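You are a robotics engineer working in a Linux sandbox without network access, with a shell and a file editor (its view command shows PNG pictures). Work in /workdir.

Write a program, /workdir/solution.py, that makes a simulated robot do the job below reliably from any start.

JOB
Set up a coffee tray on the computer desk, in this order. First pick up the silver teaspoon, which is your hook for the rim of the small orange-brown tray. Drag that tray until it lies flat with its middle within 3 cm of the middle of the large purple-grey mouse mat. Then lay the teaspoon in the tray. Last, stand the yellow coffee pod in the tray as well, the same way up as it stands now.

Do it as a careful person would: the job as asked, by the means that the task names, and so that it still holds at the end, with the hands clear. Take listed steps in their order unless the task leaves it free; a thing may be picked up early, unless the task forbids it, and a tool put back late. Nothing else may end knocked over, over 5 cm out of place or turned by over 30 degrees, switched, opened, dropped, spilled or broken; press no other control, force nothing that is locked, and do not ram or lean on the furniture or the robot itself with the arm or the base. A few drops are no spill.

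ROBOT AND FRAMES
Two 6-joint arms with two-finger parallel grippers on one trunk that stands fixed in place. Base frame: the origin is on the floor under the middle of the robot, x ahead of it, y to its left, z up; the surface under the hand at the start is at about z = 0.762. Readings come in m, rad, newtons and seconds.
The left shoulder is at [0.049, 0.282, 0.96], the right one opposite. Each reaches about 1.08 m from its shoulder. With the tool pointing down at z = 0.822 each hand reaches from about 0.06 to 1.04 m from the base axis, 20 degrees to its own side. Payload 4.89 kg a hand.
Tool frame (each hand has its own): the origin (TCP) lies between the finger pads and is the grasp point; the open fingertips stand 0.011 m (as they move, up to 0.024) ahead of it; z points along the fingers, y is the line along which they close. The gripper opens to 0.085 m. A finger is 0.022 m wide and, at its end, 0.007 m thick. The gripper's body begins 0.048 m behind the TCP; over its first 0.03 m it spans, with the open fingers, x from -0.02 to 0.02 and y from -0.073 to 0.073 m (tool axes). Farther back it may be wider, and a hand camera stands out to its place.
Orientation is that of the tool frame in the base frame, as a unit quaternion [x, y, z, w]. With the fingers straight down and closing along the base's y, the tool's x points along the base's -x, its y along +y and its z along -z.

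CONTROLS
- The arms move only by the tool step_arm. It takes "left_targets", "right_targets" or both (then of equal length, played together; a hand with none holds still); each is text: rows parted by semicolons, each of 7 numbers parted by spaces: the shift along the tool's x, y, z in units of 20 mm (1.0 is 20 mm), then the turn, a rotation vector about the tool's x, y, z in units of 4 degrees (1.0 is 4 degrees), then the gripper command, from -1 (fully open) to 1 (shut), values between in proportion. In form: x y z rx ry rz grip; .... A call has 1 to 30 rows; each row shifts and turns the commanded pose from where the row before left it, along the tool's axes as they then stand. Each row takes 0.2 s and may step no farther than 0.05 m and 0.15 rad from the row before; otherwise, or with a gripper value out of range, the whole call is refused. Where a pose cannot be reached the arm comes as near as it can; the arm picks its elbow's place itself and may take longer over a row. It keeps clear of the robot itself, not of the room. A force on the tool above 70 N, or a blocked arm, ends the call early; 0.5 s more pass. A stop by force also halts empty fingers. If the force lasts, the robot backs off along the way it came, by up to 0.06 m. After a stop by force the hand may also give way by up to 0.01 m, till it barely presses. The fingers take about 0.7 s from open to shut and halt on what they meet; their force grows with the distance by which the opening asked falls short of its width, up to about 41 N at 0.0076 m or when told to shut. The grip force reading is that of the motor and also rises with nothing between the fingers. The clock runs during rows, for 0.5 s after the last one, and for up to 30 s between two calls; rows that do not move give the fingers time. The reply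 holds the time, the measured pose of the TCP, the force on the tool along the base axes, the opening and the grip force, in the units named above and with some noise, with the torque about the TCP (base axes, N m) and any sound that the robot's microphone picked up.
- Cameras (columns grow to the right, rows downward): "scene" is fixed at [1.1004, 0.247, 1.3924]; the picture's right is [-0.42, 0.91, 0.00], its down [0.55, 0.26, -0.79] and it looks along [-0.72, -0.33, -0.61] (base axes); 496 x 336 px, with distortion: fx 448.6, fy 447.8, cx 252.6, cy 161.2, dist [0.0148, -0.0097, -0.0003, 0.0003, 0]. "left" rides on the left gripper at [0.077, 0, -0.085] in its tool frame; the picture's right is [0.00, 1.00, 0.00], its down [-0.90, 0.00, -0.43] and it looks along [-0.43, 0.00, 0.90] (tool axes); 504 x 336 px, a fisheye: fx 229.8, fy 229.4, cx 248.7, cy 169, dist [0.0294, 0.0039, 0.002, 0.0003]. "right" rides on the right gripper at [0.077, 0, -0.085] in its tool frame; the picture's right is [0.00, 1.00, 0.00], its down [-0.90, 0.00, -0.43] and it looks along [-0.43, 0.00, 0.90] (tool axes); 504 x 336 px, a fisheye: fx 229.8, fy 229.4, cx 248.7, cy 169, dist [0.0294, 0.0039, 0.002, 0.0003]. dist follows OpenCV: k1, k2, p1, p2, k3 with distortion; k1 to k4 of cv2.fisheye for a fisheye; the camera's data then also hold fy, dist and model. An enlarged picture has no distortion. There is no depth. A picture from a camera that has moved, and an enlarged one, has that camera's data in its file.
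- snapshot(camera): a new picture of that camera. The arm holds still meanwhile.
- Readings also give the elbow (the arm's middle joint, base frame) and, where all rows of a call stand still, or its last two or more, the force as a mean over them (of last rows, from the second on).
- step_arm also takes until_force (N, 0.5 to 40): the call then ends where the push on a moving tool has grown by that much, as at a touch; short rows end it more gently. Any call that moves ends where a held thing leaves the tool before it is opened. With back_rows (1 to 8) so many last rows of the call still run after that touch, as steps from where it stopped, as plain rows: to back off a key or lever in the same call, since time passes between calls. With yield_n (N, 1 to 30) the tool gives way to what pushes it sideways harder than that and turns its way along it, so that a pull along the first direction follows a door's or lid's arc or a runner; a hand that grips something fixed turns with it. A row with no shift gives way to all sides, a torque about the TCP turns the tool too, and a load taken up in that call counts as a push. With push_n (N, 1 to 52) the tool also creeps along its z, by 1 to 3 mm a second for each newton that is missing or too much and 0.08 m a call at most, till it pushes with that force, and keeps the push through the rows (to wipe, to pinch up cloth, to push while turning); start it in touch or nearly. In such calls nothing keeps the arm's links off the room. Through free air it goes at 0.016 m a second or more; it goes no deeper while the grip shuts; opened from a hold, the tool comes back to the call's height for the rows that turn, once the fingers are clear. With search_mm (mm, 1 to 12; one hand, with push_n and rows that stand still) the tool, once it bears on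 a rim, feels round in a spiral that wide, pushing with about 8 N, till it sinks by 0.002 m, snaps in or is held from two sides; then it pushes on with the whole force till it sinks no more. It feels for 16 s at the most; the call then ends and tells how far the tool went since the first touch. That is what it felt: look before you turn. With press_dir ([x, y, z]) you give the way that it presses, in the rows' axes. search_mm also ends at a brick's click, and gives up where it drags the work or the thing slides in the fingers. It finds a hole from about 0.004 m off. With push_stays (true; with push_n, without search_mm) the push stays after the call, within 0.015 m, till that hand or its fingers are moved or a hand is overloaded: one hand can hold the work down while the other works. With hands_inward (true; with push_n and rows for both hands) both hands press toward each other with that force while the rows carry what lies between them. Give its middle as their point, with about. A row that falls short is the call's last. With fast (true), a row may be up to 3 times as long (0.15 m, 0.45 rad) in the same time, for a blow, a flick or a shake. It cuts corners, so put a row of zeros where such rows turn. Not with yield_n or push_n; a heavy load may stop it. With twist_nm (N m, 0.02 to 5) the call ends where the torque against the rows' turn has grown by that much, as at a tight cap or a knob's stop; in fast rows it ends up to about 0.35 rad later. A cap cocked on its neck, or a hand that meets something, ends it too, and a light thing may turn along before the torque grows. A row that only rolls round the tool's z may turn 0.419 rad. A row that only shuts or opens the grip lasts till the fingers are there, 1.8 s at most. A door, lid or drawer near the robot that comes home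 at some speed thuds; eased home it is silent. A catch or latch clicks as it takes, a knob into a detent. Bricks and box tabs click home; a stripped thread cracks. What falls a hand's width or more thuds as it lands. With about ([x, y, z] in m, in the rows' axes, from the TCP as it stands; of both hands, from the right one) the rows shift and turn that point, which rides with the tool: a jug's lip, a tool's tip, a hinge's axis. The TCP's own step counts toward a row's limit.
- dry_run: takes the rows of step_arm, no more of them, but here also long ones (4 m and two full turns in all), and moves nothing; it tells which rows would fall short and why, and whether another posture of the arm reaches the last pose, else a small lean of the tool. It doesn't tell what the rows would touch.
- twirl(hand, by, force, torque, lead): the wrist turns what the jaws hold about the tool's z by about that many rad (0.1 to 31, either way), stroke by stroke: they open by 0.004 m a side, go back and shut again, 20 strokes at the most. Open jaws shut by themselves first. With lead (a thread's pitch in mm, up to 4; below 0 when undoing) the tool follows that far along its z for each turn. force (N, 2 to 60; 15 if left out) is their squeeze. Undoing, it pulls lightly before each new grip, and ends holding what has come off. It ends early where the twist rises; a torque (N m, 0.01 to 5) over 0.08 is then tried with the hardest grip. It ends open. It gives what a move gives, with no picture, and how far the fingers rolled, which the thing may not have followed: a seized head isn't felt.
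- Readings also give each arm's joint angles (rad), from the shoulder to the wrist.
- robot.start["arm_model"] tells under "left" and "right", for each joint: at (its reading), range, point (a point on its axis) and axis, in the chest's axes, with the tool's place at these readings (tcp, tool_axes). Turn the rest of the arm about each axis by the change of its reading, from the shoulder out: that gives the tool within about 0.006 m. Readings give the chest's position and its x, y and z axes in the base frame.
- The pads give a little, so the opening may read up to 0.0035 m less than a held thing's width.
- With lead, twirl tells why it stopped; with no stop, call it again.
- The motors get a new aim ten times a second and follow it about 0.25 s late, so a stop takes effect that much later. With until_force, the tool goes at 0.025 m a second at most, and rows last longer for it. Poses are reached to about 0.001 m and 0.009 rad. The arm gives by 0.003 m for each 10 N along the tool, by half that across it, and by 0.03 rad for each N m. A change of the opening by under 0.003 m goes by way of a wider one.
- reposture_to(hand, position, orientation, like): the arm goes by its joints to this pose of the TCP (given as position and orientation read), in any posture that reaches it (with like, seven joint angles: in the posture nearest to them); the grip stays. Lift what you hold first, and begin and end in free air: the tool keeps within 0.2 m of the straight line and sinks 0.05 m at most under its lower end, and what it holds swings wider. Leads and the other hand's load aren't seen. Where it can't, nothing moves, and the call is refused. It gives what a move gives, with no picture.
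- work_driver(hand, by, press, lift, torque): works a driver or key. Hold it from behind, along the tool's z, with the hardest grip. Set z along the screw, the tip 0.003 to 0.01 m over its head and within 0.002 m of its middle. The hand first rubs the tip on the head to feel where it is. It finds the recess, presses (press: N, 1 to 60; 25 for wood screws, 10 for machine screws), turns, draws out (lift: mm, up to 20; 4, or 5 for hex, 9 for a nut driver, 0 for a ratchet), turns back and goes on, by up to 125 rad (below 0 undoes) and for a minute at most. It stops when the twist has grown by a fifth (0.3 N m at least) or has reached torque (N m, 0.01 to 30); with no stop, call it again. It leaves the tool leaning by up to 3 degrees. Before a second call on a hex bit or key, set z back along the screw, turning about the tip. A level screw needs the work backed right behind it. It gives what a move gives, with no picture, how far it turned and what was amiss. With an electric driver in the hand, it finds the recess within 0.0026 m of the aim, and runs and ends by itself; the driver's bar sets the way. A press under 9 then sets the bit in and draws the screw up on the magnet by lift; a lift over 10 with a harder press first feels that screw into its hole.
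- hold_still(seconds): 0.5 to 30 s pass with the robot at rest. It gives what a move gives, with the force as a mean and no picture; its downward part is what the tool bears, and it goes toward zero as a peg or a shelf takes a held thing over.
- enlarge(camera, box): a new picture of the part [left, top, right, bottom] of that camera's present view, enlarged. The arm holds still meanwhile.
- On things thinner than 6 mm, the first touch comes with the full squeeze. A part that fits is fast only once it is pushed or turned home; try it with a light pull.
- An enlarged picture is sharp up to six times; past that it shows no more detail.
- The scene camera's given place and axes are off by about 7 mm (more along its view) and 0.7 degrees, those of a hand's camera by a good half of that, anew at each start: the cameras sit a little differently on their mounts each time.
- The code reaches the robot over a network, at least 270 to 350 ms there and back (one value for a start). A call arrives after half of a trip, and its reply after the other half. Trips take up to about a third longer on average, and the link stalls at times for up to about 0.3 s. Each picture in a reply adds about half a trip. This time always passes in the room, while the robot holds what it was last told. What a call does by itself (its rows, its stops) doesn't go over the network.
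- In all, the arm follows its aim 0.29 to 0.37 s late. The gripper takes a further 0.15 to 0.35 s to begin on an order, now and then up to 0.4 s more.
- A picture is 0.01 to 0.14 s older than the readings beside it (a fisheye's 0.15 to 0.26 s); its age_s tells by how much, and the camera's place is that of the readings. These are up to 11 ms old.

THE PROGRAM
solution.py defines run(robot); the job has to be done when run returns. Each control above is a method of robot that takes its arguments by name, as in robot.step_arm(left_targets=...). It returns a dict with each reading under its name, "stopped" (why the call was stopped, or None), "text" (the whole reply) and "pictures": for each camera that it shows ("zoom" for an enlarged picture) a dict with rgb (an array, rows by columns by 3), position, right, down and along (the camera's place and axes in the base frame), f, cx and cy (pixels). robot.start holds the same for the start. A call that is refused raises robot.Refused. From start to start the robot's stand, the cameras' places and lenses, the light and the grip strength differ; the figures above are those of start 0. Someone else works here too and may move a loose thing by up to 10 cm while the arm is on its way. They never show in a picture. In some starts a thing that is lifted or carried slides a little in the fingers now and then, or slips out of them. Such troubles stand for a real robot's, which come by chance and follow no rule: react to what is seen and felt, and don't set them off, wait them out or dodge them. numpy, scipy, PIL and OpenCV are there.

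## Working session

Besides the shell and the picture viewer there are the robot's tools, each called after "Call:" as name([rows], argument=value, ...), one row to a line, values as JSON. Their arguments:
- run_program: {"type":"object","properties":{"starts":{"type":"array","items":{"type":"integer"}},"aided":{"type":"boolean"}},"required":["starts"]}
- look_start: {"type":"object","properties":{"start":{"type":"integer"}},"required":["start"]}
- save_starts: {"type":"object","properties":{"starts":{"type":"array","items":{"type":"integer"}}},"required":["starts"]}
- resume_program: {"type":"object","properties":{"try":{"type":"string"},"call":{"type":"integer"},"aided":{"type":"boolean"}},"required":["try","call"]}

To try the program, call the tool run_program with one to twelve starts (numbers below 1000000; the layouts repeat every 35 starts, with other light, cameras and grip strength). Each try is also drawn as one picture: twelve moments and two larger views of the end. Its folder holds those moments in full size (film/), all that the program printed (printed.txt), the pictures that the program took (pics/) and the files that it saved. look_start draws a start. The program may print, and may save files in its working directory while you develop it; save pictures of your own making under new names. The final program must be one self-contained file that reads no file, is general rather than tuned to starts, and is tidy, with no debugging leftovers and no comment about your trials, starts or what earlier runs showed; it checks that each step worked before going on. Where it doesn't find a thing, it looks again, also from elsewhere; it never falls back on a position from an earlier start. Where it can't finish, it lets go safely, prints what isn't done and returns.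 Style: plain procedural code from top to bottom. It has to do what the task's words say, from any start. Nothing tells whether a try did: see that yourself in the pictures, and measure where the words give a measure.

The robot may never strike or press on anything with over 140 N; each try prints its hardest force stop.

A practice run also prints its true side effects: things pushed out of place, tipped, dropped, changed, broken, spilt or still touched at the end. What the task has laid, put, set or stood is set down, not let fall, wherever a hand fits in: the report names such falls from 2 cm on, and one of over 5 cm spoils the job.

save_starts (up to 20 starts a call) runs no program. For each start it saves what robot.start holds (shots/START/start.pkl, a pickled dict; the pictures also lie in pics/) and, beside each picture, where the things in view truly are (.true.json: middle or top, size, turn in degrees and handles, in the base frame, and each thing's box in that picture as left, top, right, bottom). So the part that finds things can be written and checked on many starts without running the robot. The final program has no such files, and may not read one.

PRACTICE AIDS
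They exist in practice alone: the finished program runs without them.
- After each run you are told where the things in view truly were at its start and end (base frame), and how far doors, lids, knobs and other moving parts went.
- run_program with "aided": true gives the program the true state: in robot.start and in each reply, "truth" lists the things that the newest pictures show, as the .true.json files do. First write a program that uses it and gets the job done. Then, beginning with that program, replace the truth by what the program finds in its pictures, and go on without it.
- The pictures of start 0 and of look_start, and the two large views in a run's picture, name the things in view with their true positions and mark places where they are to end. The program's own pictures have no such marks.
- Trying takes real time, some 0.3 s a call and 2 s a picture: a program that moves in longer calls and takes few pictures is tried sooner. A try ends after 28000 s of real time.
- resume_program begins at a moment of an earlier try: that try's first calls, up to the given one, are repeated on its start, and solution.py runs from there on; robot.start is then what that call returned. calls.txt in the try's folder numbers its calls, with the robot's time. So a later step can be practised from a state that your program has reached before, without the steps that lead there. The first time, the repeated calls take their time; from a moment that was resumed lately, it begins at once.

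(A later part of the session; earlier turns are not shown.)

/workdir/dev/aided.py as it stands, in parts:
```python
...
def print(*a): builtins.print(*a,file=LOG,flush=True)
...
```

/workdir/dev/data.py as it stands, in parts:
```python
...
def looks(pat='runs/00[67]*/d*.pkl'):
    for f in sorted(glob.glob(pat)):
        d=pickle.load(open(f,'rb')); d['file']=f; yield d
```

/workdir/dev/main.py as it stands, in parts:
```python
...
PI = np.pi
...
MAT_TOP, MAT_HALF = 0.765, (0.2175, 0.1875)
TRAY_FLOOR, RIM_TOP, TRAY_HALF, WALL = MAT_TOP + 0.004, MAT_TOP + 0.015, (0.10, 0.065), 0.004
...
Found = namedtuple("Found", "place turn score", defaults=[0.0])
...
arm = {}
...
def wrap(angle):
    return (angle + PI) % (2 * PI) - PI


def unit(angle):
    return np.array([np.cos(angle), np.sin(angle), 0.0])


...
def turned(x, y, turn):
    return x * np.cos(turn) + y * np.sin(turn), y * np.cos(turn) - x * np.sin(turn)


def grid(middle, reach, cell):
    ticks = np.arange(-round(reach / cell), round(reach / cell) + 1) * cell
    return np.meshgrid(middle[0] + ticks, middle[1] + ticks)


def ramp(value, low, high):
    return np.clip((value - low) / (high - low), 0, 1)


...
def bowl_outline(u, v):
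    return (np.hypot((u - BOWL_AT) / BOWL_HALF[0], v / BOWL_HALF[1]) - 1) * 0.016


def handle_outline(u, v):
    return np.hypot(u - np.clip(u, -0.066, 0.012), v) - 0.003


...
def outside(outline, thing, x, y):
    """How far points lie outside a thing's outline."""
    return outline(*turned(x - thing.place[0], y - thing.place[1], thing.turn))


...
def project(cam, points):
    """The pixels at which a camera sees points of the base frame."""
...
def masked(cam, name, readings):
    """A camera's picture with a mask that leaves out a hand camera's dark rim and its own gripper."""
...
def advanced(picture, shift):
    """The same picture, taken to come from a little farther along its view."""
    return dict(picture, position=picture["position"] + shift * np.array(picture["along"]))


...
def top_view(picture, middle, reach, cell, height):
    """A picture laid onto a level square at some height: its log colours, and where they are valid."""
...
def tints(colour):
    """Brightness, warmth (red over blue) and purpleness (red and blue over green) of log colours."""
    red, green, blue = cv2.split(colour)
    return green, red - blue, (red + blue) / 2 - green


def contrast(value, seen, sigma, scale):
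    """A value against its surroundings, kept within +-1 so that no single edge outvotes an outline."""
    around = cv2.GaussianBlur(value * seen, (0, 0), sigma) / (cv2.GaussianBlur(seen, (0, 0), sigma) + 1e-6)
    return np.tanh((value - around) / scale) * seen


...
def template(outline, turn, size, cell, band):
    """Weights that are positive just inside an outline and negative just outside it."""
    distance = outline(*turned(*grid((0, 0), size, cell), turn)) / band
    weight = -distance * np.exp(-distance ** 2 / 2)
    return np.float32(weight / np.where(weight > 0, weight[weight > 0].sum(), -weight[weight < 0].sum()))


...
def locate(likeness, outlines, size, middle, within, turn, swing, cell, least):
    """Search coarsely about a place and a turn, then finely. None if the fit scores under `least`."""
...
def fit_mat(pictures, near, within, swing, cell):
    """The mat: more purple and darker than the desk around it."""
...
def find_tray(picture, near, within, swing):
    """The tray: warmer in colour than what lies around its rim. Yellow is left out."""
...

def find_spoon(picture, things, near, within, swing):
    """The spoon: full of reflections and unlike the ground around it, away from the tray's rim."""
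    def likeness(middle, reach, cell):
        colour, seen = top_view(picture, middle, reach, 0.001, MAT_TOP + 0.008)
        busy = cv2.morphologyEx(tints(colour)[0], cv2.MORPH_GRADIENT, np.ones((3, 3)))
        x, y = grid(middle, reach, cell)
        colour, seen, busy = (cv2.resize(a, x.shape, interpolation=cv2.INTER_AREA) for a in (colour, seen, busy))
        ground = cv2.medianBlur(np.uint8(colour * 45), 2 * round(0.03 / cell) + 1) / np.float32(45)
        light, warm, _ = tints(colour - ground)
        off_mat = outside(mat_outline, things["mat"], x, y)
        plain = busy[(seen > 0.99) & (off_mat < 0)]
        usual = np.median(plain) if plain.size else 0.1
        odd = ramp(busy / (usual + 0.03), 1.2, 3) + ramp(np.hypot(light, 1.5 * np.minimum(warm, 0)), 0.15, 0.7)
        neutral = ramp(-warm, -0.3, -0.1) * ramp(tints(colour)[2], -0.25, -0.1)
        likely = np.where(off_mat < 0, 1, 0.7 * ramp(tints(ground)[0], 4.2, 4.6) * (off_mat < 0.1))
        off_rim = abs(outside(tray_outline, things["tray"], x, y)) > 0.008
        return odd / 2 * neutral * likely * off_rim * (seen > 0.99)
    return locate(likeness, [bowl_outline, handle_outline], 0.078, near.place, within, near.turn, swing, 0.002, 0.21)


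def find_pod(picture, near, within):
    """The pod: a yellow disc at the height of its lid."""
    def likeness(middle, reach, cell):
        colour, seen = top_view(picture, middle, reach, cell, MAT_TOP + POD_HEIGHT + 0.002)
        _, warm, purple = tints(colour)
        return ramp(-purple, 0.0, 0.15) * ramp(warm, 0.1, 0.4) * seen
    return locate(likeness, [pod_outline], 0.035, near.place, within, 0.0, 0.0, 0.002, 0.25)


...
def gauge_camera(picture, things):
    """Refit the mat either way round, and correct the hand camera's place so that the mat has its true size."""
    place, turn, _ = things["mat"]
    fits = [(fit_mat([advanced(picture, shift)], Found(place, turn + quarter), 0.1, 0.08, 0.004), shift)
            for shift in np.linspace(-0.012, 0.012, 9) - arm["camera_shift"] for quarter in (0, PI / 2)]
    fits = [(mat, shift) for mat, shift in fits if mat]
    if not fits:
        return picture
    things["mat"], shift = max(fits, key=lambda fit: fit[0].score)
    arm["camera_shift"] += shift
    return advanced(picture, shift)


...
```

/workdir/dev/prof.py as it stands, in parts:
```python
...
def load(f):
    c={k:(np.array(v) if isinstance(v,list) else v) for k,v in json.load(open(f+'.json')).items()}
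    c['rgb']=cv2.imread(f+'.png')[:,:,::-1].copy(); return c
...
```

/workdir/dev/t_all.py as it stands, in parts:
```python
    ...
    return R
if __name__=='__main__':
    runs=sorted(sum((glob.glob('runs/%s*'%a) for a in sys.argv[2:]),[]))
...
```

```bash
cd /workdir && sed -i 's/np.linspace(-0.012, 0.012, 9)/np.linspace(-0.015, 0.015, 11)/' dev/main.py && cat > dev/mk_sp.py <<'E'
"""cache of spoon cases: picture, found mat/tray, true spoon"""
import sys,glob,pickle,cv2,os
sys.path.insert(0,'dev')
import main as M, data
from main import *
from multiprocessing import Pool
cv2.setNumThreads(1)
def T(d,n):
    t=d['truth'][n]; return Found(np.array(t['centre'])*[1,1,0],np.radians(t['yaw']))
def one(run):
    out=[]; sh=None; th=None; last=None
    for d in sorted(data.looks(run+'/d*.pkl'),key=lambda d:int(os.path.basename(d['file'])[1:].split('_')[0])):
        if d['name']!='left' or d['tag'] not in('survey','take_spoon'): continue
        pic=masked(d['cam'],'left',d['now'])
        if sh is None:
            M.arm['camera_shift']=0; M.gauge_camera(pic,{'mat':T(d,'mouse mat')}); sh=M.arm['camera_shift']; open(run+'/shift.txt','w').write(str(sh))
        pic=advanced(pic,sh)
        if d['tag']=='survey':
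            mat=fit_mat([pic],T(d,'mouse mat'),0.02,0.03,0.004); th={'mat':mat,'tray':find_tray(pic,T(d,'pod tray'),0.03,0.1),'pod':find_pod(pic,T(d,'coffee pod'),0.03)}
        if 'teaspoon' not in d['seen'] or not th['tray'] or not th['mat']: continue
        z=d['now']['left_position'][2]
        kind='survey' if d['tag']=='survey' else 'hover' if z>0.83 else 'low'
        key=(kind,tuple(np.round(d['now']['left_position'],2)),tuple(d['truth']['teaspoon']['centre']),tuple(d['truth']['coffee pod']['centre']))
        if key in [o['key'] for o in out]: continue
        out.append(dict(key=key,kind=kind,pic=pic,things=dict(th),true=T(d,'teaspoon'),name=d['file'][5:-4],tilt=d['truth']['teaspoon']['tilt']))
    return out
with Pool() as p: C=sum(p.map(one,sorted(sum((glob.glob('runs/%s*'%a) for a in sys.argv[1:]),[]))),[])
pickle.dump([dict(c,things={k:v and tuple(v) for k,v in c['things'].items()},true=tuple(c['true'])) for c in C],open('dev/sp.pkl','wb'))
import collections; print(collections.Counter(c['kind'] for c in C))
E
python dev/mk_sp.py 010 011 012
cat > dev/t_sp3.py <<'E'
import sys,pickle,cv2,time
sys.path.insert(0,'dev')
import main as M
from main import *
from multiprocessing import Pool
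cv2.setNumThreads(1)
C=pickle.load(open('dev/sp.pkl','rb'))
for c in C: c['things']={k:v and Found(*v) for k,v in c['things'].items()}; c['true']=Found(*c['true'])
D=dict(bs=0.016,hs=1.0,hw=0.003,wb=1,wc=1,rim=0.008,out=0.008,b0=1.2,b1=3,c0=0.15,c1=0.7,med=0.03,pod=0,prod=0,h=0.008,thin=0,k=3)
def make(c,P):
    picture,things=c['pic'],c['things']
    def likeness(middle, reach, cell):
        colour, seen = top_view(picture, middle, reach, 0.001, MAT_TOP + P['h'])
        g=tints(colour)[0]
        if P['thin']:
            g8=np.uint8(g*45); busy=abs(g-cv2.medianBlur(g8,P['thin'])/np.float32(45))*2.5
            busy=cv2.dilate(busy,np.ones((P['k'],P['k'])))
        else: busy = cv2.morphologyEx(g, cv2.MORPH_GRADIENT, np.ones((P['k'], P['k'])))
        x, y = grid(middle, reach, cell)
        colour, seen, busy = (cv2.resize(a, x.shape, interpolation=cv2.INTER_AREA) for a in (colour, seen, busy))
        ground = cv2.medianBlur(np.uint8(colour * 45), 2 * round(P['med'] / cell) + 1) / np.float32(45)
        light, warm, _ = tints(colour - ground)
        off_mat = outside(mat_outline, things["mat"], x, y)
        plain = busy[(seen > 0.99) & (off_mat < 0)]
        usual = np.median(plain) if plain.size else 0.1
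        a=ramp(busy / (usual + 0.03), P['b0'], P['b1']); b=ramp(np.hypot(light, 1.5 * np.minimum(warm, 0)), P['c0'], P['c1'])
        odd = np.sqrt(a*b) if P['prod'] else (P['wb']*a+P['wc']*b)/(P['wb']+P['wc'])
        neutral = ramp(-warm, -0.3, -0.1) * ramp(tints(colour)[2], -0.25, -0.1)
        likely = np.where(off_mat < 0, 1, 0.7 * ramp(tints(ground)[0], 4.2, 4.6) * (off_mat < 0.1))
        r=outside(tray_outline, things["tray"], x, y); off_rim=(r>P['out'])|(r<-P['rim'])
        return odd * neutral * likely * off_rim * (seen > 0.99)
    ol=[lambda u,v: bowl_outline(u,v)/0.016*P['bs'], lambda u,v:(handle_outline(u,v)+0.003-P['hw'])*P['hs']]
    return likeness,ol
def one(a):
    i,P=a; c=C[i]; lk,ol=make(c,P); t=c['true']
    mid,within=(c['things']['mat'].place,0.28) if c['kind']=='survey' else (t.place+[0.003,-0.005,0],0.11)
    f=locate(lk,ol,0.078,t.place,0.016,t.turn,0.25,0.002,0)
    # best false: any pose whose bowl or direction is clearly wrong
    cell=0.002; size=0.078; view=np.float32(lk(mid,within+size,cell)); x,y=grid(mid,within+size,cell)
    inner=(abs(x-mid[0])<=within)&(abs(y-mid[1])<=within); bt=-1; bf=(-1,None)
    for turn in np.arange(0,2*PI,0.07):
        fit=np.maximum([cv2.filter2D(view,-1,template(o,turn,size,cell,1.2*cell),borderType=cv2.BORDER_CONSTANT) for o in ol],0).prod(0)**.5*inner
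        near=(np.hypot(x-t.place[0],y-t.place[1])<0.03)&(abs(wrap(turn-t.turn))<0.3)
        bt=max(bt,(fit*near).max()); fit=fit*~near; j=fit.argmax()
        if fit.flat[j]>bf[0]: bf=(fit.flat[j],Found(np.array([x.flat[j],y.flat[j],0]),turn))
    g=locate(lk,ol,0.078,bf[1].place,0.002,bf[1].turn,0.04,0.002,0)
    e=turned(*(f.place-t.place)[:2],t.turn)
    return e[0]*1000,e[1]*1000,np.degrees(wrap(f.turn-t.turn)),f.score,g.score,bt/bf[0]
if __name__=='__main__':
  for v in sys.argv[1:]:
    P=dict(D,**eval('dict(%s)'%v)); t0=time.time()
    with Pool() as p: R=np.array(p.map(one,[(i,P) for i in range(len(C))]))
    print('==',v,'%.0fs'%(time.time()-t0))
    for k in('survey','hover','low'):
        I=[i for i,c in enumerate(C) if c['kind']==k]; A=R[I]
        print('  %-6s along %.1f±%.1f across %.1f (max %.0f) turn %.1f | true min %.2f p10 %.2f | false max %.2f p90 %.2f | ratio min %.2f p10 %.2f med %.2f'%(k,A[:,0].mean(),A[:,0].std(),np.sqrt((A[:,1]**2).mean()),abs(A[:,1]).max(),np.sqrt((A[:,2]**2).mean()),A[:,3].min(),np.percentile(A[:,3],10),A[:,4].max(),np.percentile(A[:,4],90),A[:,5].min(),np.percentile(A[:,5],10),np.median(A[:,5])),[C[I[j]]['name'][:-7].replace('_start','_') for j in np.argsort(A[:,5])[:2]])
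E
python dev/t_sp3.py "" "bs=0.008" "bs=0.008,hs=0.6"
```

```text
Counter({'survey': 85, 'hover': 68, 'low': 44})
==  77s
  survey along 2.9±4.8 across 3.9 (max 8) turn 2.7 | true min 0.19 p10 0.28 | false max 0.28 p90 0.25 | ratio min 0.87 p10 1.35 med 1.67 ['012_15/d65', '012_15/d60']
  hover  along 0.6±6.2 across 3.9 (max 17) turn 4.8 | true min 0.00 p10 0.25 | false max 0.32 p90 0.28 | ratio min 0.00 p10 1.00 med 1.96 ['012_15/d70_tak', '012_15/d72_tak']
  low    along -0.6±4.0 across 2.6 (max 6) turn 3.2 | true min 0.21 p10 0.27 | false max 0.30 p90 0.24 | ratio min 1.09 p10 1.18 med 1.78 ['012_15/d77_tak', '012_20/d02_tak']
== bs=0.008 76s
  survey along 2.4±4.8 across 3.9 (max 7) turn 2.2 | true min 0.20 p10 0.32 | false max 0.32 p90 0.30 | ratio min 0.75 p10 1.34 med 1.65 ['012_15/d65', '012_15/d60']
  hover  along 1.2±5.6 across 3.3 (max 8) turn 4.6 | true min 0.00 p10 0.22 | false max 0.37 p90 0.32 | ratio min 0.00 p10 0.93 med 1.81 ['012_15/d70_tak', '012_15/d72_tak']
  low    along -0.0±3.8 across 2.6 (max 6) turn 3.1 | true min 0.25 p10 0.29 | false max 0.34 p90 0.30 | ratio min 0.99 p10 1.17 med 1.63 ['012_20/d02_tak', '012_15/d77_tak']
== bs=0.008,hs=0.6 74s
  survey along 2.0±4.7 across 3.8 (max 8) turn 2.1 | true min 0.22 p10 0.37 | false max 0.37 p90 0.33 | ratio min 0.76 p10 1.39 med 1.68 ['012_15/d65', '012_15/d60']
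  hover  along 1.7±6.2 across 3.5 (max 9) turn 5.0 | true min 0.00 p10 0.23 | false max 0.39 p90 0.34 | ratio min 0.00 p10 0.87 med 1.74 ['012_15/d70_tak', '012_15/d72_tak']
  low    along -0.1±3.7 across 2.7 (max 6) turn 2.6 | true min 0.25 p10 0.31 | false max 0.36 p90 0.33 | ratio min 0.99 p10 1.19 med 1.60 ['012_20/d02_tak', '012_15/d77_tak']
```

```bash
cd /workdir && python dev/t_lk.py s 012_start15/d60 012_start15/d61 012_start15/d65 012_start15/d70 012_start15/d77 012_start20/d02 012_start20/d03 012_start9/d03 012_start13/d03 012_start19/d04; grep -n "TRUE spoon\|spoon OK\|spoon NONE" runs/012_start15/log.txt | sed -n '/d59\|d60/,/d78/p' | cut -c1-110 | head -30
```

```text
317:   d60 spoon OK [0.698 0.111] -222 s 0.23 err [ 15. -60.] -94.6
320:   d61 spoon OK [0.669 0.163] -125 s 0.28 err [-14.  -8.] 1.6
322:   d62 spoon OK [0.691 0.083] -32 s 0.24 err [  8. -88.] 95.5
324:   d63 spoon OK [0.711 0.029] 55 s 0.23 err [  28. -142.] -177.7
327:   d64 spoon NONE [0.677 0.134] 146 s 0.21 err [ -6. -37.] -87.4
332:   d65 spoon OK [0.693 0.007] 49 s 0.25 err [  10. -164.] 175.6
335:   d66 spoon NONE [0.692 0.113] 143 s 0.18 err [  9. -58.] -90.0
340:   d67 spoon OK [0.691 0.012] 48 s 0.24 err [   8. -159.] 174.8
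343:   d68 spoon NONE [0.692 0.114] 141 s 0.19 err [  9. -57.] -91.9
348:   d69 spoon OK [ 0.652 -0.053] 54 s 0.31 err [ -31. -224.] -179.2
351:   d70 spoon NONE [ 0.546 -0.059] -39 s 0.21 err [-137. -230.] 88.4
356:   d71 spoon OK [0.686 0.014] 62 s 0.26 err [   3. -157.] -171.2
359:   d72 spoon NONE [0.693 0.112] 142 s 0.18 err [ 10. -59.] -91.4
364:   d73 spoon OK [0.69  0.009] 48 s 0.23 err [   7. -162.] 174.6
367:   d74 spoon OK [0.689 0.112] 142 s 0.21 err [  6. -59.] -91.0
369:   d75 spoon OK [0.672 0.163] 235 s 0.29 err [-11.  -8.] 1.7
371:   d76 spoon OK [0.681 0.16 ] 233 s 0.25 err [ -2. -11.] -0.3
373:   d77 spoon OK [0.678 0.163] 232 s 0.29 err [-5. -8.] -0.7
381:      TRUE spoon [0.656, 0.04, 0.85] 145.0 23 in hand c [-1. -0. 13.] handle [-20.   0.  17.]
384:      TRUE spoon [0.648, 0.018, 0.811] 146.0 12 in hand c [-0.  1. 14.] handle [-20.   0.  18.]
388:      TRUE spoon [0.573, -0.074, 0.848] 55.0 23 in hand c [-0. -1. 13.] handle [-20.  -0.  17.]
391:      TRUE spoon [0.649, 0.015, 0.812] 145.0 12 in hand c [-1. -0. 13.] handle [-20.   0.  17.]
395:      TRUE spoon [0.682, 0.085, 0.847] -125.0 23 in hand c [-0.  0. 13.] handle [-20.  -0.  18.]
401:      TRUE spoon [0.649, 0.016, 0.809] 146.0 11 in hand c [-1.  0. 14.] handle [-20.   0.  18.]
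405:      TRUE spoon [0.571, -0.075, 0.848] 55.0 27 in hand c [-1.  0. 13.] handle [-19.  -0.  17.]
408:      TRUE spoon [0.651, 0.016, 0.809] 145.0 10 in hand c [-2. -1. 15.] handle [-20.   0.  18.]
412:      TRUE spoon [0.569, -0.075, 0.849] 55.0 28 in hand c [-2.  0. 14.] handle [-21.  -0.  18.]
415:      TRUE spoon [0.652, 0.015, 0.811] 145.0 10 in hand c [-1. -0. 14.] handle [-20.  -0.  18.]
419:      TRUE spoon [0.569, -0.074, 0.847] 55.0 28 in hand c [-1. -0. 13.] handle [-21.   0.  17.]
422:      TRUE spoon [0.651, 0.017, 0.809] 145.0 6 in hand c [-2. -0. 15.] handle [-21.  -0.  18.]
```

View /workdir/dev/s.png

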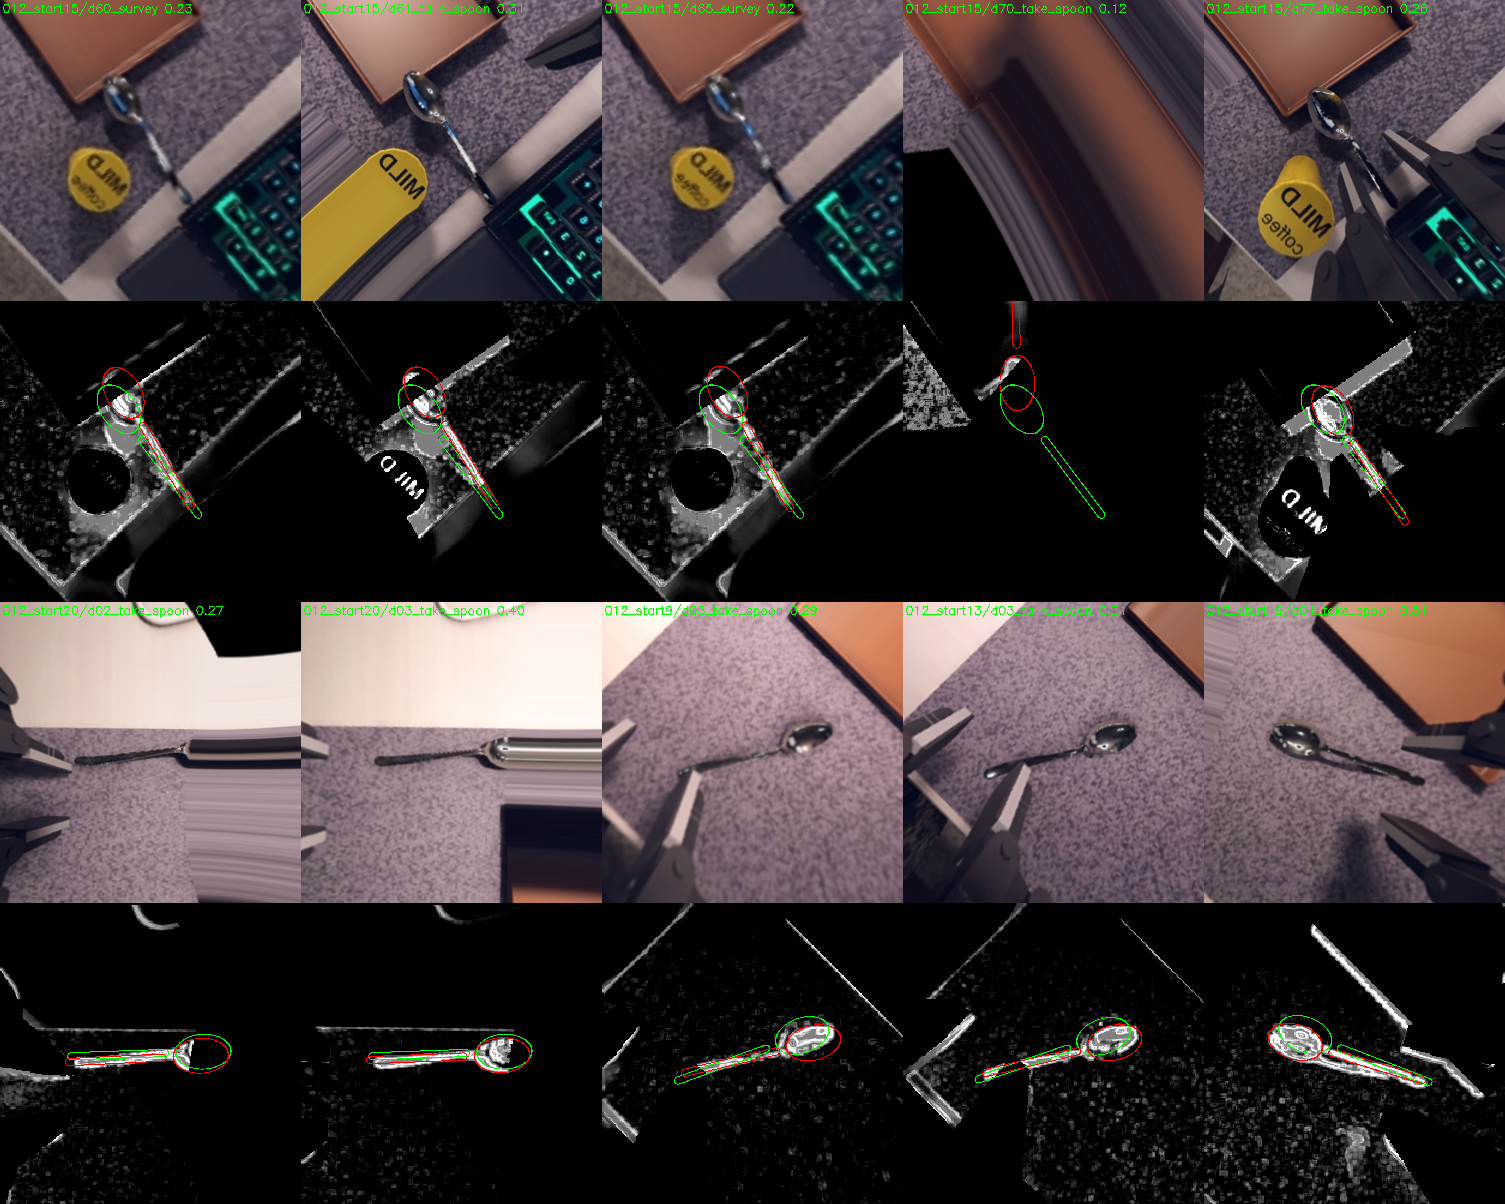

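```bash
cd /workdir && python - <<'E'
s=open('dev/t_sp3.py').read()
s=s.replace("D=dict(","""def vis(c):
    t=c['true']; p=t.place+np.outer(np.linspace(-0.065,0.065,14),unit(t.turn))+[0,0,MAT_TOP+0.008]; px=np.int32(project(c['pic'],p)); m=c['pic']['mask']
    return np.mean([0<=x<m.shape[1] and 0<=y<m.shape[0] and m[y,x] for x,y in px])
C=[c for c in C if vis(c)>0.8]
seen_=set(); C2=[]
for c in C:
    k=(c['name'].split('/')[0],c['kind'],tuple(np.round(c['true'].place,2)))
    if k not in seen_ or c['kind']=='survey' and '012_start15' not in k[0]: C2.append(c)
    seen_.add(k)
C=C2
from scipy import ndimage
D=dict(strip=0,""",1)
s=s.replace("""        return odd * neutral * likely * off_rim * (seen > 0.99)""","""        res=odd * neutral * likely * (seen > 0.99)
        if P['strip']:
            u,v=turned(x-things['tray'].place[0],y-things['tray'].place[1],things['tray'].turn)
            side=np.where(abs(u)-TRAY_HALF[0]>abs(v)-TRAY_HALF[1],u>0,2+(v>0))
            lab=np.where((r>-P['rim'])&(r<P['out']),np.int32((r+P['rim'])/cell)*4+side,-1)
            for l in np.unique(lab[lab>=0]):
                m=(lab==l)&(seen>0.99)
                if m.any(): res[m]-=np.percentile(res[m],P['strip'])
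            return np.maximum(res,0)
        return res*off_rim""")
s=s.replace("print('==',v,","print('==',len(C),v,")
open('dev/t_sp3.py','w').write(s)
E
timeout 570 python dev/t_sp3.py "" "bs=0.01,hs=0.7" "bs=0.01,hs=0.7,prod=1" "bs=0.01,hs=0.7,thin=9" "bs=0.01,hs=0.7,strip=40,out=0.02,rim=0.012" "bs=0.01,hs=0.7,prod=1,strip=40,out=0.02,rim=0.012" "bs=0.01,hs=0.7,thin=11,strip=40,out=0.02,rim=0.012"  "bs=0.01,hs=0.7,wb=2,strip=50,out=0.02,rim=0.012"
```

```text
== 165  67s
  survey along 2.9±4.8 across 3.8 (max 8) turn 2.5 | true min 0.19 p10 0.28 | false max 0.28 p90 0.25 | ratio min 0.93 p10 1.36 med 1.68 ['012_15/d60', '010_5/d31']
  hover  along -1.5±3.8 across 3.0 (max 8) turn 2.4 | true min 0.28 p10 0.38 | false max 0.30 p90 0.27 | ratio min 1.24 p10 1.49 med 1.99 ['012_20/d07_tak', '012_15/d61_tak']
  low    along -0.5±4.0 across 2.6 (max 6) turn 2.4 | true min 0.24 p10 0.28 | false max 0.30 p90 0.25 | ratio min 1.09 p10 1.19 med 1.96 ['012_15/d77_tak', '012_15/d102_tak']
== 165 bs=0.01,hs=0.7 65s
  survey along 2.5±4.7 across 3.8 (max 8) turn 2.2 | true min 0.23 p10 0.34 | false max 0.34 p90 0.30 | ratio min 0.92 p10 1.41 med 1.70 ['012_15/d60', '010_5/d31']
  hover  along -0.8±3.4 across 2.9 (max 8) turn 2.3 | true min 0.26 p10 0.43 | false max 0.36 p90 0.32 | ratio min 1.04 p10 1.42 med 1.88 ['012_15/d61_tak', '012_15/d13_tak']
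  low    along -0.0±3.9 across 2.6 (max 6) turn 2.3 | true min 0.31 p10 0.34 | false max 0.34 p90 0.31 | ratio min 1.06 p10 1.20 med 1.87 ['012_15/d77_tak', '012_15/d99_tak']
== 165 bs=0.01,hs=0.7,prod=1 63s
  survey along 1.5±4.2 across 3.7 (max 8) turn 2.0 | true min 0.21 p10 0.35 | false max 0.34 p90 0.31 | ratio min 0.91 p10 1.49 med 1.76 ['012_15/d60', '010_5/d31']
  hover  along -0.5±3.4 across 2.9 (max 9) turn 2.3 | true min 0.26 p10 0.37 | false max 0.33 p90 0.29 | ratio min 1.23 p10 1.50 med 1.90 ['012_15/d61_tak', '012_20/d07_tak']
  low    along -0.1±3.8 across 2.5 (max 6) turn 2.3 | true min 0.31 p10 0.35 | false max 0.32 p90 0.30 | ratio min 1.15 p10 1.39 med 2.02 ['012_15/d99_tak', '012_15/d14_tak']
== 165 bs=0.01,hs=0.7,thin=9 64s
  survey along 1.7±4.8 across 3.6 (max 8) turn 2.2 | true min 0.25 p10 0.41 | false max 0.35 p90 0.31 | ratio min 1.16 p10 1.60 med 1.93 ['010_5/d31', '012_15/d60']
  hover  along -1.2±3.3 across 3.0 (max 8) turn 2.0 | true min 0.29 p10 0.47 | false max 0.39 p90 0.30 | ratio min 1.14 p10 1.45 med 2.09 ['012_15/d61_tak', '012_15/d13_tak']
  low    along -0.3±3.8 across 2.6 (max 6) turn 2.3 | true min 0.30 p10 0.38 | false max 0.36 p90 0.31 | ratio min 1.07 p10 1.21 med 1.95 ['012_13/d05_tak', '012_15/d99_tak']
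== 165 bs=0.01,hs=0.7,strip=40,out=0.02,rim=0.012 67s
  survey along 2.7±4.6 across 3.9 (max 8) turn 2.3 | true min 0.25 p10 0.34 | false max 0.35 p90 0.31 | ratio min 1.01 p10 1.43 med 1.70 ['010_5/d31', '012_15/d60']
  hover  along -0.9±3.2 across 2.9 (max 8) turn 2.3 | true min 0.33 p10 0.43 | false max 0.31 p90 0.29 | ratio min 1.43 p10 1.56 med 1.92 ['012_15/d13_tak', '012_20/d07_tak']
  low    along -0.1±3.6 across 2.6 (max 6) turn 2.2 | true min 0.28 p10 0.33 | false max 0.31 p90 0.29 | ratio min 1.15 p10 1.25 med 1.87 ['012_15/d77_tak', '012_15/d54_tak']
== 165 bs=0.01,hs=0.7,prod=1,strip=40,out=0.02,rim=0.012 66s
  survey along 1.7±4.1 across 3.6 (max 8) turn 2.2 | true min 0.27 p10 0.35 | false max 0.34 p90 0.31 | ratio min 1.03 p10 1.51 med 1.74 ['010_5/d31', '011_12/d00']
  hover  along -0.4±3.3 across 2.9 (max 8) turn 2.4 | true min 0.29 p10 0.38 | false max 0.34 p90 0.27 | ratio min 1.50 p10 1.63 med 1.95 ['010_5/d07_tak', '012_20/d03_tak']
  low    along 0.0±3.6 across 2.5 (max 6) turn 2.3 | true min 0.31 p10 0.34 | false max 0.34 p90 0.29 | ratio min 1.09 p10 1.43 med 2.06 ['012_15/d99_tak', '012_13/d05_tak']
== 165 bs=0.01,hs=0.7,thin=11,strip=40,out=0.02,rim=0.012 71s
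  survey along 1.4±4.9 across 3.6 (max 8) turn 2.2 | true min 0.33 p10 0.41 | false max 0.36 p90 0.32 | ratio min 1.13 p10 1.58 med 1.90 ['010_5/d31', '010_5/d27']
  hover  along -1.3±3.1 across 3.0 (max 8) turn 2.1 | true min 0.32 p10 0.46 | false max 0.44 p90 0.30 | ratio min 1.27 p10 1.69 med 2.05 ['010_5/d07_tak', '012_15/d13_tak']
  low    along -0.1±3.7 across 2.8 (max 6) turn 3.0 | true min 0.30 p10 0.37 | false max 0.33 p90 0.30 | ratio min 1.08 p10 1.35 med 1.86 ['012_13/d05_tak', '012_15/d54_tak']
== 165 bs=0.01,hs=0.7,wb=2,strip=50,out=0.02,rim=0.012 69s
  survey along 3.2±4.3 across 3.9 (max 7) turn 1.9 | true min 0.23 p10 0.37 | false max 0.35 p90 0.31 | ratio min 0.98 p10 1.31 med 1.65 ['012_15/d60', '010_5/d31']
  hover  along -0.7±3.2 across 2.9 (max 8) turn 2.5 | true min 0.33 p10 0.42 | false max 0.32 p90 0.29 | ratio min 1.32 p10 1.56 med 1.81 ['012_20/d07_tak', '012_15/d13_tak']
  low    along -0.3±3.8 across 2.7 (max 6) turn 2.5 | true min 0.30 p10 0.33 | false max 0.34 p90 0.29 | ratio min 1.21 p10 1.31 med 1.83 ['012_13/d05_tak', '012_15/d54_tak']
```

```bash
cd /workdir && timeout 575 python dev/t_sp3.py "bs=0.01,hs=0.7,thin=9,prod=1" "bs=0.01,hs=0.7,thin=7,prod=1" "bs=0.01,hs=0.7,thin=9,prod=1,strip=40,out=0.018,rim=0.012" "bs=0.01,hs=0.7,thin=9,prod=1,rim=0.006,out=0.003" "bs=0.013,hs=0.8,thin=9,prod=1,b0=1.5,b1=4" "bs=0.01,hs=0.7,thin=9,prod=1,c0=0.1,c1=0.45" "bs=0.01,hs=0.7,thin=7,wb=2" "bs=0.01,hs=0.7,thin=9,prod=1,k=5"
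```

```text
== 165 bs=0.01,hs=0.7,thin=9,prod=1 68s
  survey along 1.5±5.0 across 3.7 (max 8) turn 2.5 | true min 0.26 p10 0.39 | false max 0.34 p90 0.31 | ratio min 1.29 p10 1.63 med 1.93 ['010_5/d31', '010_5/d06']
  hover  along -1.1±3.3 across 3.0 (max 8) turn 2.2 | true min 0.26 p10 0.42 | false max 0.37 p90 0.29 | ratio min 1.22 p10 1.61 med 2.02 ['010_5/d07_tak', '012_15/d61_tak']
  low    along -0.4±3.7 across 2.5 (max 6) turn 2.2 | true min 0.33 p10 0.38 | false max 0.35 p90 0.29 | ratio min 1.19 p10 1.49 med 2.05 ['012_15/d99_tak', '012_15/d14_tak']
== 165 bs=0.01,hs=0.7,thin=7,prod=1 70s
  survey along 1.9±4.8 across 3.6 (max 8) turn 2.7 | true min 0.23 p10 0.34 | false max 0.34 p90 0.31 | ratio min 1.27 p10 1.58 med 1.96 ['010_5/d06', '010_5/d31']
  hover  along -1.2±3.3 across 3.0 (max 8) turn 2.2 | true min 0.23 p10 0.37 | false max 0.37 p90 0.29 | ratio min 1.19 p10 1.58 med 1.96 ['010_5/d07_tak', '012_20/d07_tak']
  low    along -0.5±3.8 across 2.4 (max 5) turn 2.2 | true min 0.32 p10 0.35 | false max 0.36 p90 0.30 | ratio min 1.12 p10 1.59 med 2.15 ['012_15/d99_tak', '012_15/d14_tak']
== 165 bs=0.01,hs=0.7,thin=9,prod=1,strip=40,out=0.018,rim=0.012 73s
  survey along 1.5±5.0 across 3.7 (max 8) turn 2.5 | true min 0.33 p10 0.39 | false max 0.37 p90 0.31 | ratio min 1.29 p10 1.66 med 1.92 ['010_5/d31', '010_5/d27']
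  hover  along -1.3±3.2 across 2.8 (max 8) turn 2.2 | true min 0.28 p10 0.43 | false max 0.41 p90 0.28 | ratio min 1.12 p10 1.66 med 2.02 ['010_5/d07_tak', '012_15/d13_tak']
  low    along -0.5±3.6 across 2.5 (max 6) turn 2.3 | true min 0.33 p10 0.38 | false max 0.32 p90 0.29 | ratio min 1.13 p10 1.48 med 2.05 ['012_15/d99_tak', '010_5/d25_tak']
== 165 bs=0.01,hs=0.7,thin=9,prod=1,rim=0.006,out=0.003 68s
  survey along 1.5±5.0 across 3.7 (max 8) turn 2.5 | true min 0.30 p10 0.39 | false max 0.34 p90 0.32 | ratio min 1.29 p10 1.66 med 1.92 ['010_5/d31', '010_5/d27']
  hover  along -1.1±3.4 across 2.8 (max 8) turn 2.3 | true min 0.28 p10 0.43 | false max 0.39 p90 0.32 | ratio min 1.14 p10 1.61 med 2.02 ['010_5/d07_tak', '012_20/d07_tak']
  low    along -0.4±3.6 across 2.5 (max 6) turn 2.3 | true min 0.33 p10 0.38 | false max 0.37 p90 0.32 | ratio min 1.12 p10 1.44 med 2.04 ['012_15/d99_tak', '012_20/d08_tak']
== 165 bs=0.013,hs=0.8,thin=9,prod=1,b0=1.5,b1=4 67s
  survey along 1.8±5.1 across 3.7 (max 8) turn 2.7 | true min 0.22 p10 0.31 | false max 0.31 p90 0.28 | ratio min 1.21 p10 1.55 med 1.89 ['010_5/d06', '010_5/d31']
  hover  along -1.3±3.5 across 3.1 (max 8) turn 2.3 | true min 0.22 p10 0.37 | false max 0.33 p90 0.26 | ratio min 0.97 p10 1.58 med 1.98 ['010_5/d07_tak', '012_15/d61_tak']
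  low    along -0.6±3.9 across 2.5 (max 6) turn 2.2 | true min 0.28 p10 0.32 | false max 0.32 p90 0.26 | ratio min 1.19 p10 1.45 med 2.01 ['012_15/d99_tak', '012_15/d14_tak']
== 165 bs=0.01,hs=0.7,thin=9,prod=1,c0=0.1,c1=0.45 66s
  survey along 1.9±4.7 across 3.6 (max 8) turn 2.5 | true min 0.26 p10 0.42 | false max 0.36 p90 0.34 | ratio min 1.17 p10 1.56 med 1.87 ['010_5/d31', '010_5/d06']
  hover  along -1.2±3.2 across 2.9 (max 8) turn 2.1 | true min 0.31 p10 0.45 | false max 0.41 p90 0.32 | ratio min 1.31 p10 1.51 med 1.95 ['010_5/d07_tak', '012_15/d13_tak']
  low    along -0.3±3.8 across 2.4 (max 5) turn 2.1 | true min 0.34 p10 0.38 | false max 0.38 p90 0.31 | ratio min 1.22 p10 1.44 med 2.01 ['012_15/d99_tak', '012_15/d14_tak']
== 165 bs=0.01,hs=0.7,thin=7,wb=2 69s
  survey along 1.7±4.7 across 3.5 (max 8) turn 2.4 | true min 0.23 p10 0.37 | false max 0.36 p90 0.32 | ratio min 1.19 p10 1.55 med 1.91 ['010_5/d31', '010_5/d06']
  hover  along -1.0±3.3 across 3.0 (max 8) turn 1.9 | true min 0.26 p10 0.42 | false max 0.41 p90 0.31 | ratio min 1.20 p10 1.45 med 1.92 ['012_15/d13_tak', '010_5/d07_tak']
  low    along -0.7±4.0 across 2.3 (max 5) turn 2.1 | true min 0.28 p10 0.38 | false max 0.39 p90 0.30 | ratio min 1.07 p10 1.36 med 1.96 ['012_15/d99_tak', '012_15/d14_tak']
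== 165 bs=0.01,hs=0.7,thin=9,prod=1,k=5 71s
  survey along 0.7±4.4 across 3.6 (max 8) turn 1.9 | true min 0.25 p10 0.39 | false max 0.35 p90 0.31 | ratio min 1.15 p10 1.66 med 1.93 ['010_5/d31', '010_5/d06']
  hover  along -0.9±3.2 across 3.0 (max 8) turn 2.2 | true min 0.28 p10 0.45 | false max 0.36 p90 0.30 | ratio min 1.29 p10 1.59 med 2.08 ['010_5/d07_tak', '012_15/d61_tak']
  low    along -0.3±3.5 across 2.5 (max 6) turn 2.2 | true min 0.32 p10 0.38 | false max 0.35 p90 0.30 | ratio min 1.18 p10 1.49 med 2.03 ['012_15/d99_tak', '012_15/d14_tak']
```

```bash
cd /workdir && python - <<'E'
s=open('dev/main.py').read()
def rep(a,b):
    global s
    assert s.count(a)==1,(s.count(a),a)
    s=s.replace(a,b)
a=s.index('def find_spoon'); b=s.index('def find_pod')
s=s[:a]+'''def find_spoon(picture, things, near, within, swing):
    """The spoon: full of fine reflections and unlike the ground around it, but not the tray's rim."""
    def likeness(middle, reach, cell):
        colour, seen = top_view(picture, middle, reach, 0.001, MAT_TOP + 0.008)
        green = tints(colour)[0]
        detail = cv2.dilate(abs(green - local_median(green, 4)), np.ones((5, 5)))
        x, y = grid(middle, reach, cell)
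        colour, seen, detail = (cv2.resize(a, x.shape, interpolation=cv2.INTER_AREA) for a in (colour, seen, detail))
        ground = local_median(colour, round(0.03 / cell))
        light, warm, _ = tints(colour - ground)
        off_mat = outside(mat_outline, things["mat"], x, y)
        grain = detail[(seen > 0.99) & (off_mat < 0)]
        busy = ramp(detail / (np.median(grain) + 0.012 if grain.size else 0.05), 1.2, 3)
        unlike = ramp(np.hypot(light, 1.5 * np.minimum(warm, 0)), 0.15, 0.7)
        neutral = ramp(-warm, -0.3, -0.1) * ramp(tints(colour)[2], -0.25, -0.1)
        likely = np.where(off_mat < 0, 1, 0.7 * ramp(tints(ground)[0], 4.2, 4.6) * (off_mat < 0.1))
        off_rim = abs(outside(tray_outline, things["tray"], x, y) + 0.001) > 0.005
        return np.sqrt(busy * unlike) * neutral * likely * off_rim * (seen > 0.99)
    # The outlines are softened, since the spoon's shadow lies close beside it.
    outlines = [lambda u, v: 0.6 * bowl_outline(u, v), lambda u, v: 0.7 * handle_outline(u, v)]
    return locate(likeness, outlines, 0.078, near.place, within, near.turn, swing, 0.002, 0.24)


'''+s[b:]
rep('''def contrast(value''','''def local_median(colour, radius):
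    return cv2.medianBlur(np.uint8(colour * 45), 2 * radius + 1) / np.float32(45)


def contrast(value''')
open('dev/main.py','w').write(s)
E
time python dev/t_all.py s 010 011 012_start1[1346789] 012_start9 012_start20; grep -B3 "held thing left" runs/01[012]*/log.txt | grep -v "TRUE\|PULL\| OK " | cut -c6-120 | head -70
```

```text
spoon-hover 43 err med 3.5 p90 6.6 max 8.5 | mean along -0.5 across rms 3.0 | turn max 5.7 | score min 0.26 p10 0.45 med 0.57
      010_start5/d07_take_spoon [ 8.5   5.09 -6.8  -2.53  0.26]
      012_start18/d02_take_spoon [ 8.14 -6.67 -4.67  1.    0.57]
      011_start15/d02_take_spoon [ 7.8  -7.07  3.3   1.    0.56]
      010_start5/d07_take_spoon [ 8.5   5.09 -6.8  -2.53  0.26]
      012_start9/d03_take_spoon [0.47 0.2  0.43 2.76 0.34]
      012_start13/d03_take_spoon [7.45 6.5  3.65 5.7  0.36]
spoon-low 34 err med 3.8 p90 6.4 max 34.5 | mean along -0.7 across rms 3.1 | turn max 7.5 | score min 0.25 p10 0.30 med 0.49
      012_start20/d02_take_spoon [ 34.46 -33.9    6.15   4.52   0.3 ]
      012_start19/d05_take_spoon [ 7.45  5.03 -5.5  -3.12  0.53]
      012_start18/d03_take_spoon [ 6.75 -5.67 -3.67  1.    0.58]
      012_start13/d02_take_spoon [4.07 1.12 3.91 0.41 0.25]
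      010_start0/d02_take_spoon [ 6.37 -6.03  2.06 -2.53  0.26]
      012_start9/d02_take_spoon [ 1.49 -1.08  1.02  1.58  0.3 ]
spoon-survey 72 err med 4.2 p90 8.9 max 14.6 | mean along 1.0 across rms 3.4 | turn max 5.7 | score min 0.34 p10 0.40 med 0.52
      012_start18/d00_survey [14.56 14.    4.   -5.73  0.39]
      011_start15/d00_survey [13.42 12.73 -4.24 -5.15  0.38]
      011_start4/d16_survey [11.66  9.89  6.17  2.23  0.46]
      010_start5/d06_survey [ 5.39  1.56 -5.16 -2.08  0.34]
      010_start5/d31_survey [ 3.61  1.71 -3.17  0.78  0.36]
      011_start12/d00_survey [ 8.06  7.   -4.   -4.56  0.36]
010_start5/log.txt-take_spoon 25s [ 0.426 -0.055  0.79 ] h313 t0 F [-0.4, -0.8, -0.4] w0.0343 0.0 
010_start5/log.txt-take_spoon 27s [ 0.426 -0.055  0.79 ] h313 t-0 F [0.4, 0.5, -0.1] w0.0073 27.3 
010_start5/log.txt-take_spoon 28s [ 0.427 -0.054  0.822] h313 t-0 F [-0.2, 0.5, 0.6] w0.0073 27.4 
010_start5/log.txt:drag_tray 31s [ 0.476 -0.041  0.825] h266 t0 F [0.6, 0.4, -0.6] w0.0001 22.9 ['stopped in row 8 

010_start5/log.txt-take_spoon 56s [ 0.441 -0.041  0.79 ] h295 t-0 F [0.7, -0.3, 0.1] w0.0343 0.0 
010_start5/log.txt-take_spoon 58s [ 0.441 -0.041  0.79 ] h295 t-0 F [0.0, -0.3, -0.1] w0.0071 27.3 
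010_start5/log.txt-take_spoon 60s [ 0.443 -0.04   0.823] h295 t-0 F [0.4, 0.2, -0.4] w0.0071 27.6 
010_start5/log.txt:drag_tray 64s [ 0.596 -0.011  0.828] h154 t0 F [-0.2, -0.2, -0.4] w0.0000 22.5 ['stopped in row 

010_start5/log.txt-drag_tray 161s [0.607 0.01  0.825] h31 t43 F [0.8, -0.2, -0.9] w0.0031 22.2 ["stopped in row 25 
010_start5/log.txt-drag_tray 164s [0.628 0.022 0.828] h31 t43 F [-1.5, -1.3, -0.4] w0.0031 23.2 
010_start5/log.txt-drag_tray 165s [0.622 0.017 0.857] h31 t43 F [-0.2, 0.3, -0.8] w0.0000 22.0 
010_start5/log.txt:let_go 166s [0.622 0.017 0.857] h31 t43 F [-0.9, -0.7, -0.4] w0.0000 22.5 ['stopped in row 1 (le

011_start12/log.txt-drag_tray 78s [0.44  0.366 0.822] h172 t0 F [0.0, -0.2, -0.4] w0.0074 23.9 
011_start12/log.txt:lay_spoon 82s [0.401 0.363 0.821] h100 t0 F [0.9, -0.2, -0.5] w0.0001 19.1 ['stopped in row 11 

012_start15/log.txt-pull_tray 126s [ 0.644 -0.008  0.826] h144 t34 F [0.5, -0.2, 1.6] w0.0072 36.6 
012_start15/log.txt:pull_tray 128s [0.622 0.012 0.828] h143 t34 F [-0.4, 1.4, 0.5] w0.0000 26.9 ['stopped in row 9 

012_start15/log.txt-   d18 tray NONE [0.572 0.069] -119 s 0.42 err [ 1. 12.] 0.8
012_start15/log.txt-let_go 187s [0.615 0.032 0.825] h145 t-0 F [-0.1, 0.6, -0.2] w0.0028 31.3 
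012_start15/log.txt:let_go 190s [0.615 0.031 0.812] h145 t-0 F [-0.6, -0.8, 0.0] w0.0001 29.5 ['stopped in row 11 (

012_start15/log.txt-take_spoon 342s [0.619 0.016 0.794] h47 t0 F [0.2, -1.0, 0.2] w0.0345 0.2 
012_start15/log.txt-take_spoon 344s [0.619 0.016 0.794] h47 t0 F [-0.1, -0.4, 0.0] w0.0071 35.7 
012_start15/log.txt-take_spoon 345s [0.619 0.016 0.824] h47 t0 F [0.1, 0.7, 0.3] w0.0071 36.1 
012_start15/log.txt:drag_tray 349s [0.624 0.032 0.825] h144 t-0 F [0.1, -0.4, 0.3] w0.0001 29.4 ['stopped in row 14

012_start15/log.txt-drag_tray 549s [0.616 0.047 0.841] h325 t36 F [-0.9, 0.2, -0.1] w0.0057 34.5 
012_start15/log.txt:drag_tray 554s [0.632 0.031 0.83 ] h229 t17 F [0.4, 0.0, 0.0] w0.0001 29.4 ['stopped in row 15 

012_start15/log.txt-take_spoon 825s [ 0.61  -0.032  0.794] h324 t-0 F [-0.1, -0.7, -0.7] w0.0345 0.1 
012_start15/log.txt-take_spoon 826s [ 0.61  -0.031  0.794] h324 t0 F [0.0, -0.2, 0.3] w0.0059 34.6 
012_start15/log.txt-take_spoon 828s [ 0.609 -0.03   0.823] h324 t-0 F [-0.2, 0.9, -0.4] w0.0059 35.2 
012_start15/log.txt:drag_tray 832s [0.628 0.016 0.824] h198 t-0 F [0.9, 0.3, -0.1] w0.0000 27.4 ['stopped in row 19

012_start15/log.txt-pull_tray 887s [0.595 0.064 0.826] h325 t34 F [0.3, -0.7, -0.9] w0.0030 30.7 
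012_start15/log.txt-pull_tray 890s [0.634 0.034 0.83 ] h324 t34 F [-2.5, 0.7, 1.2] w0.0030 31.3 
012_start15/log.txt-pull_tray 892s [0.628 0.038 0.853] h325 t35 F [-0.4, 0.1, 0.2] w0.0030 31.2 
012_start15/log.txt:drag_tray 896s [0.636 0.03  0.841] h246 t19 F [0.3, -0.1, 0.5] w0.0000 26.9 ['stopped in row 13

012_start19/log.txt-take_spoon 27s [ 0.422 -0.056  0.79 ] h313 t0 F [0.6, -0.2, 0.4] w0.0345 0.1 
012_start19/log.txt-take_spoon 29s [ 0.422 -0.056  0.79 ] h313 t0 F [0.1, -0.9, -0.1] w0.0074 30.4 
012_start19/log.txt-take_spoon 30s [ 0.422 -0.057  0.823] h313 t0 F [1.2, -0.6, -0.2] w0.0074 30.7 
012_start19/log.txt:drag_tray 35s [ 0.583 -0.01   0.827] h169 t0 F [-0.3, 0.0, 0.2] w0.0000 25.5 ['stopped in row 2

012_start20/log.txt-take_spoon 37s [0.405 0.183 0.789] h-3 t-0 F [0.2, 0.5, 0.0] w0.0334 0.1 
012_start20/log.txt-take_spoon 39s [0.405 0.183 0.789] h-3 t-0 F [-0.5, 0.0, -0.2] w0.0072 41.1 
012_start20/log.txt-take_spoon 40s [0.405 0.183 0.824] h-3 t-0 F [0.1, 0.0, 0.1] w0.0072 41.7 
012_start20/log.txt:drag_tray 42s [0.409 0.208 0.824] h21 t0 F [-0.3, 0.0, 0.0] w0.0000 33.7 ['stopped in row 5 (le
real	1m17.114s
user	2m19.376s
sys	0m1.098s
```

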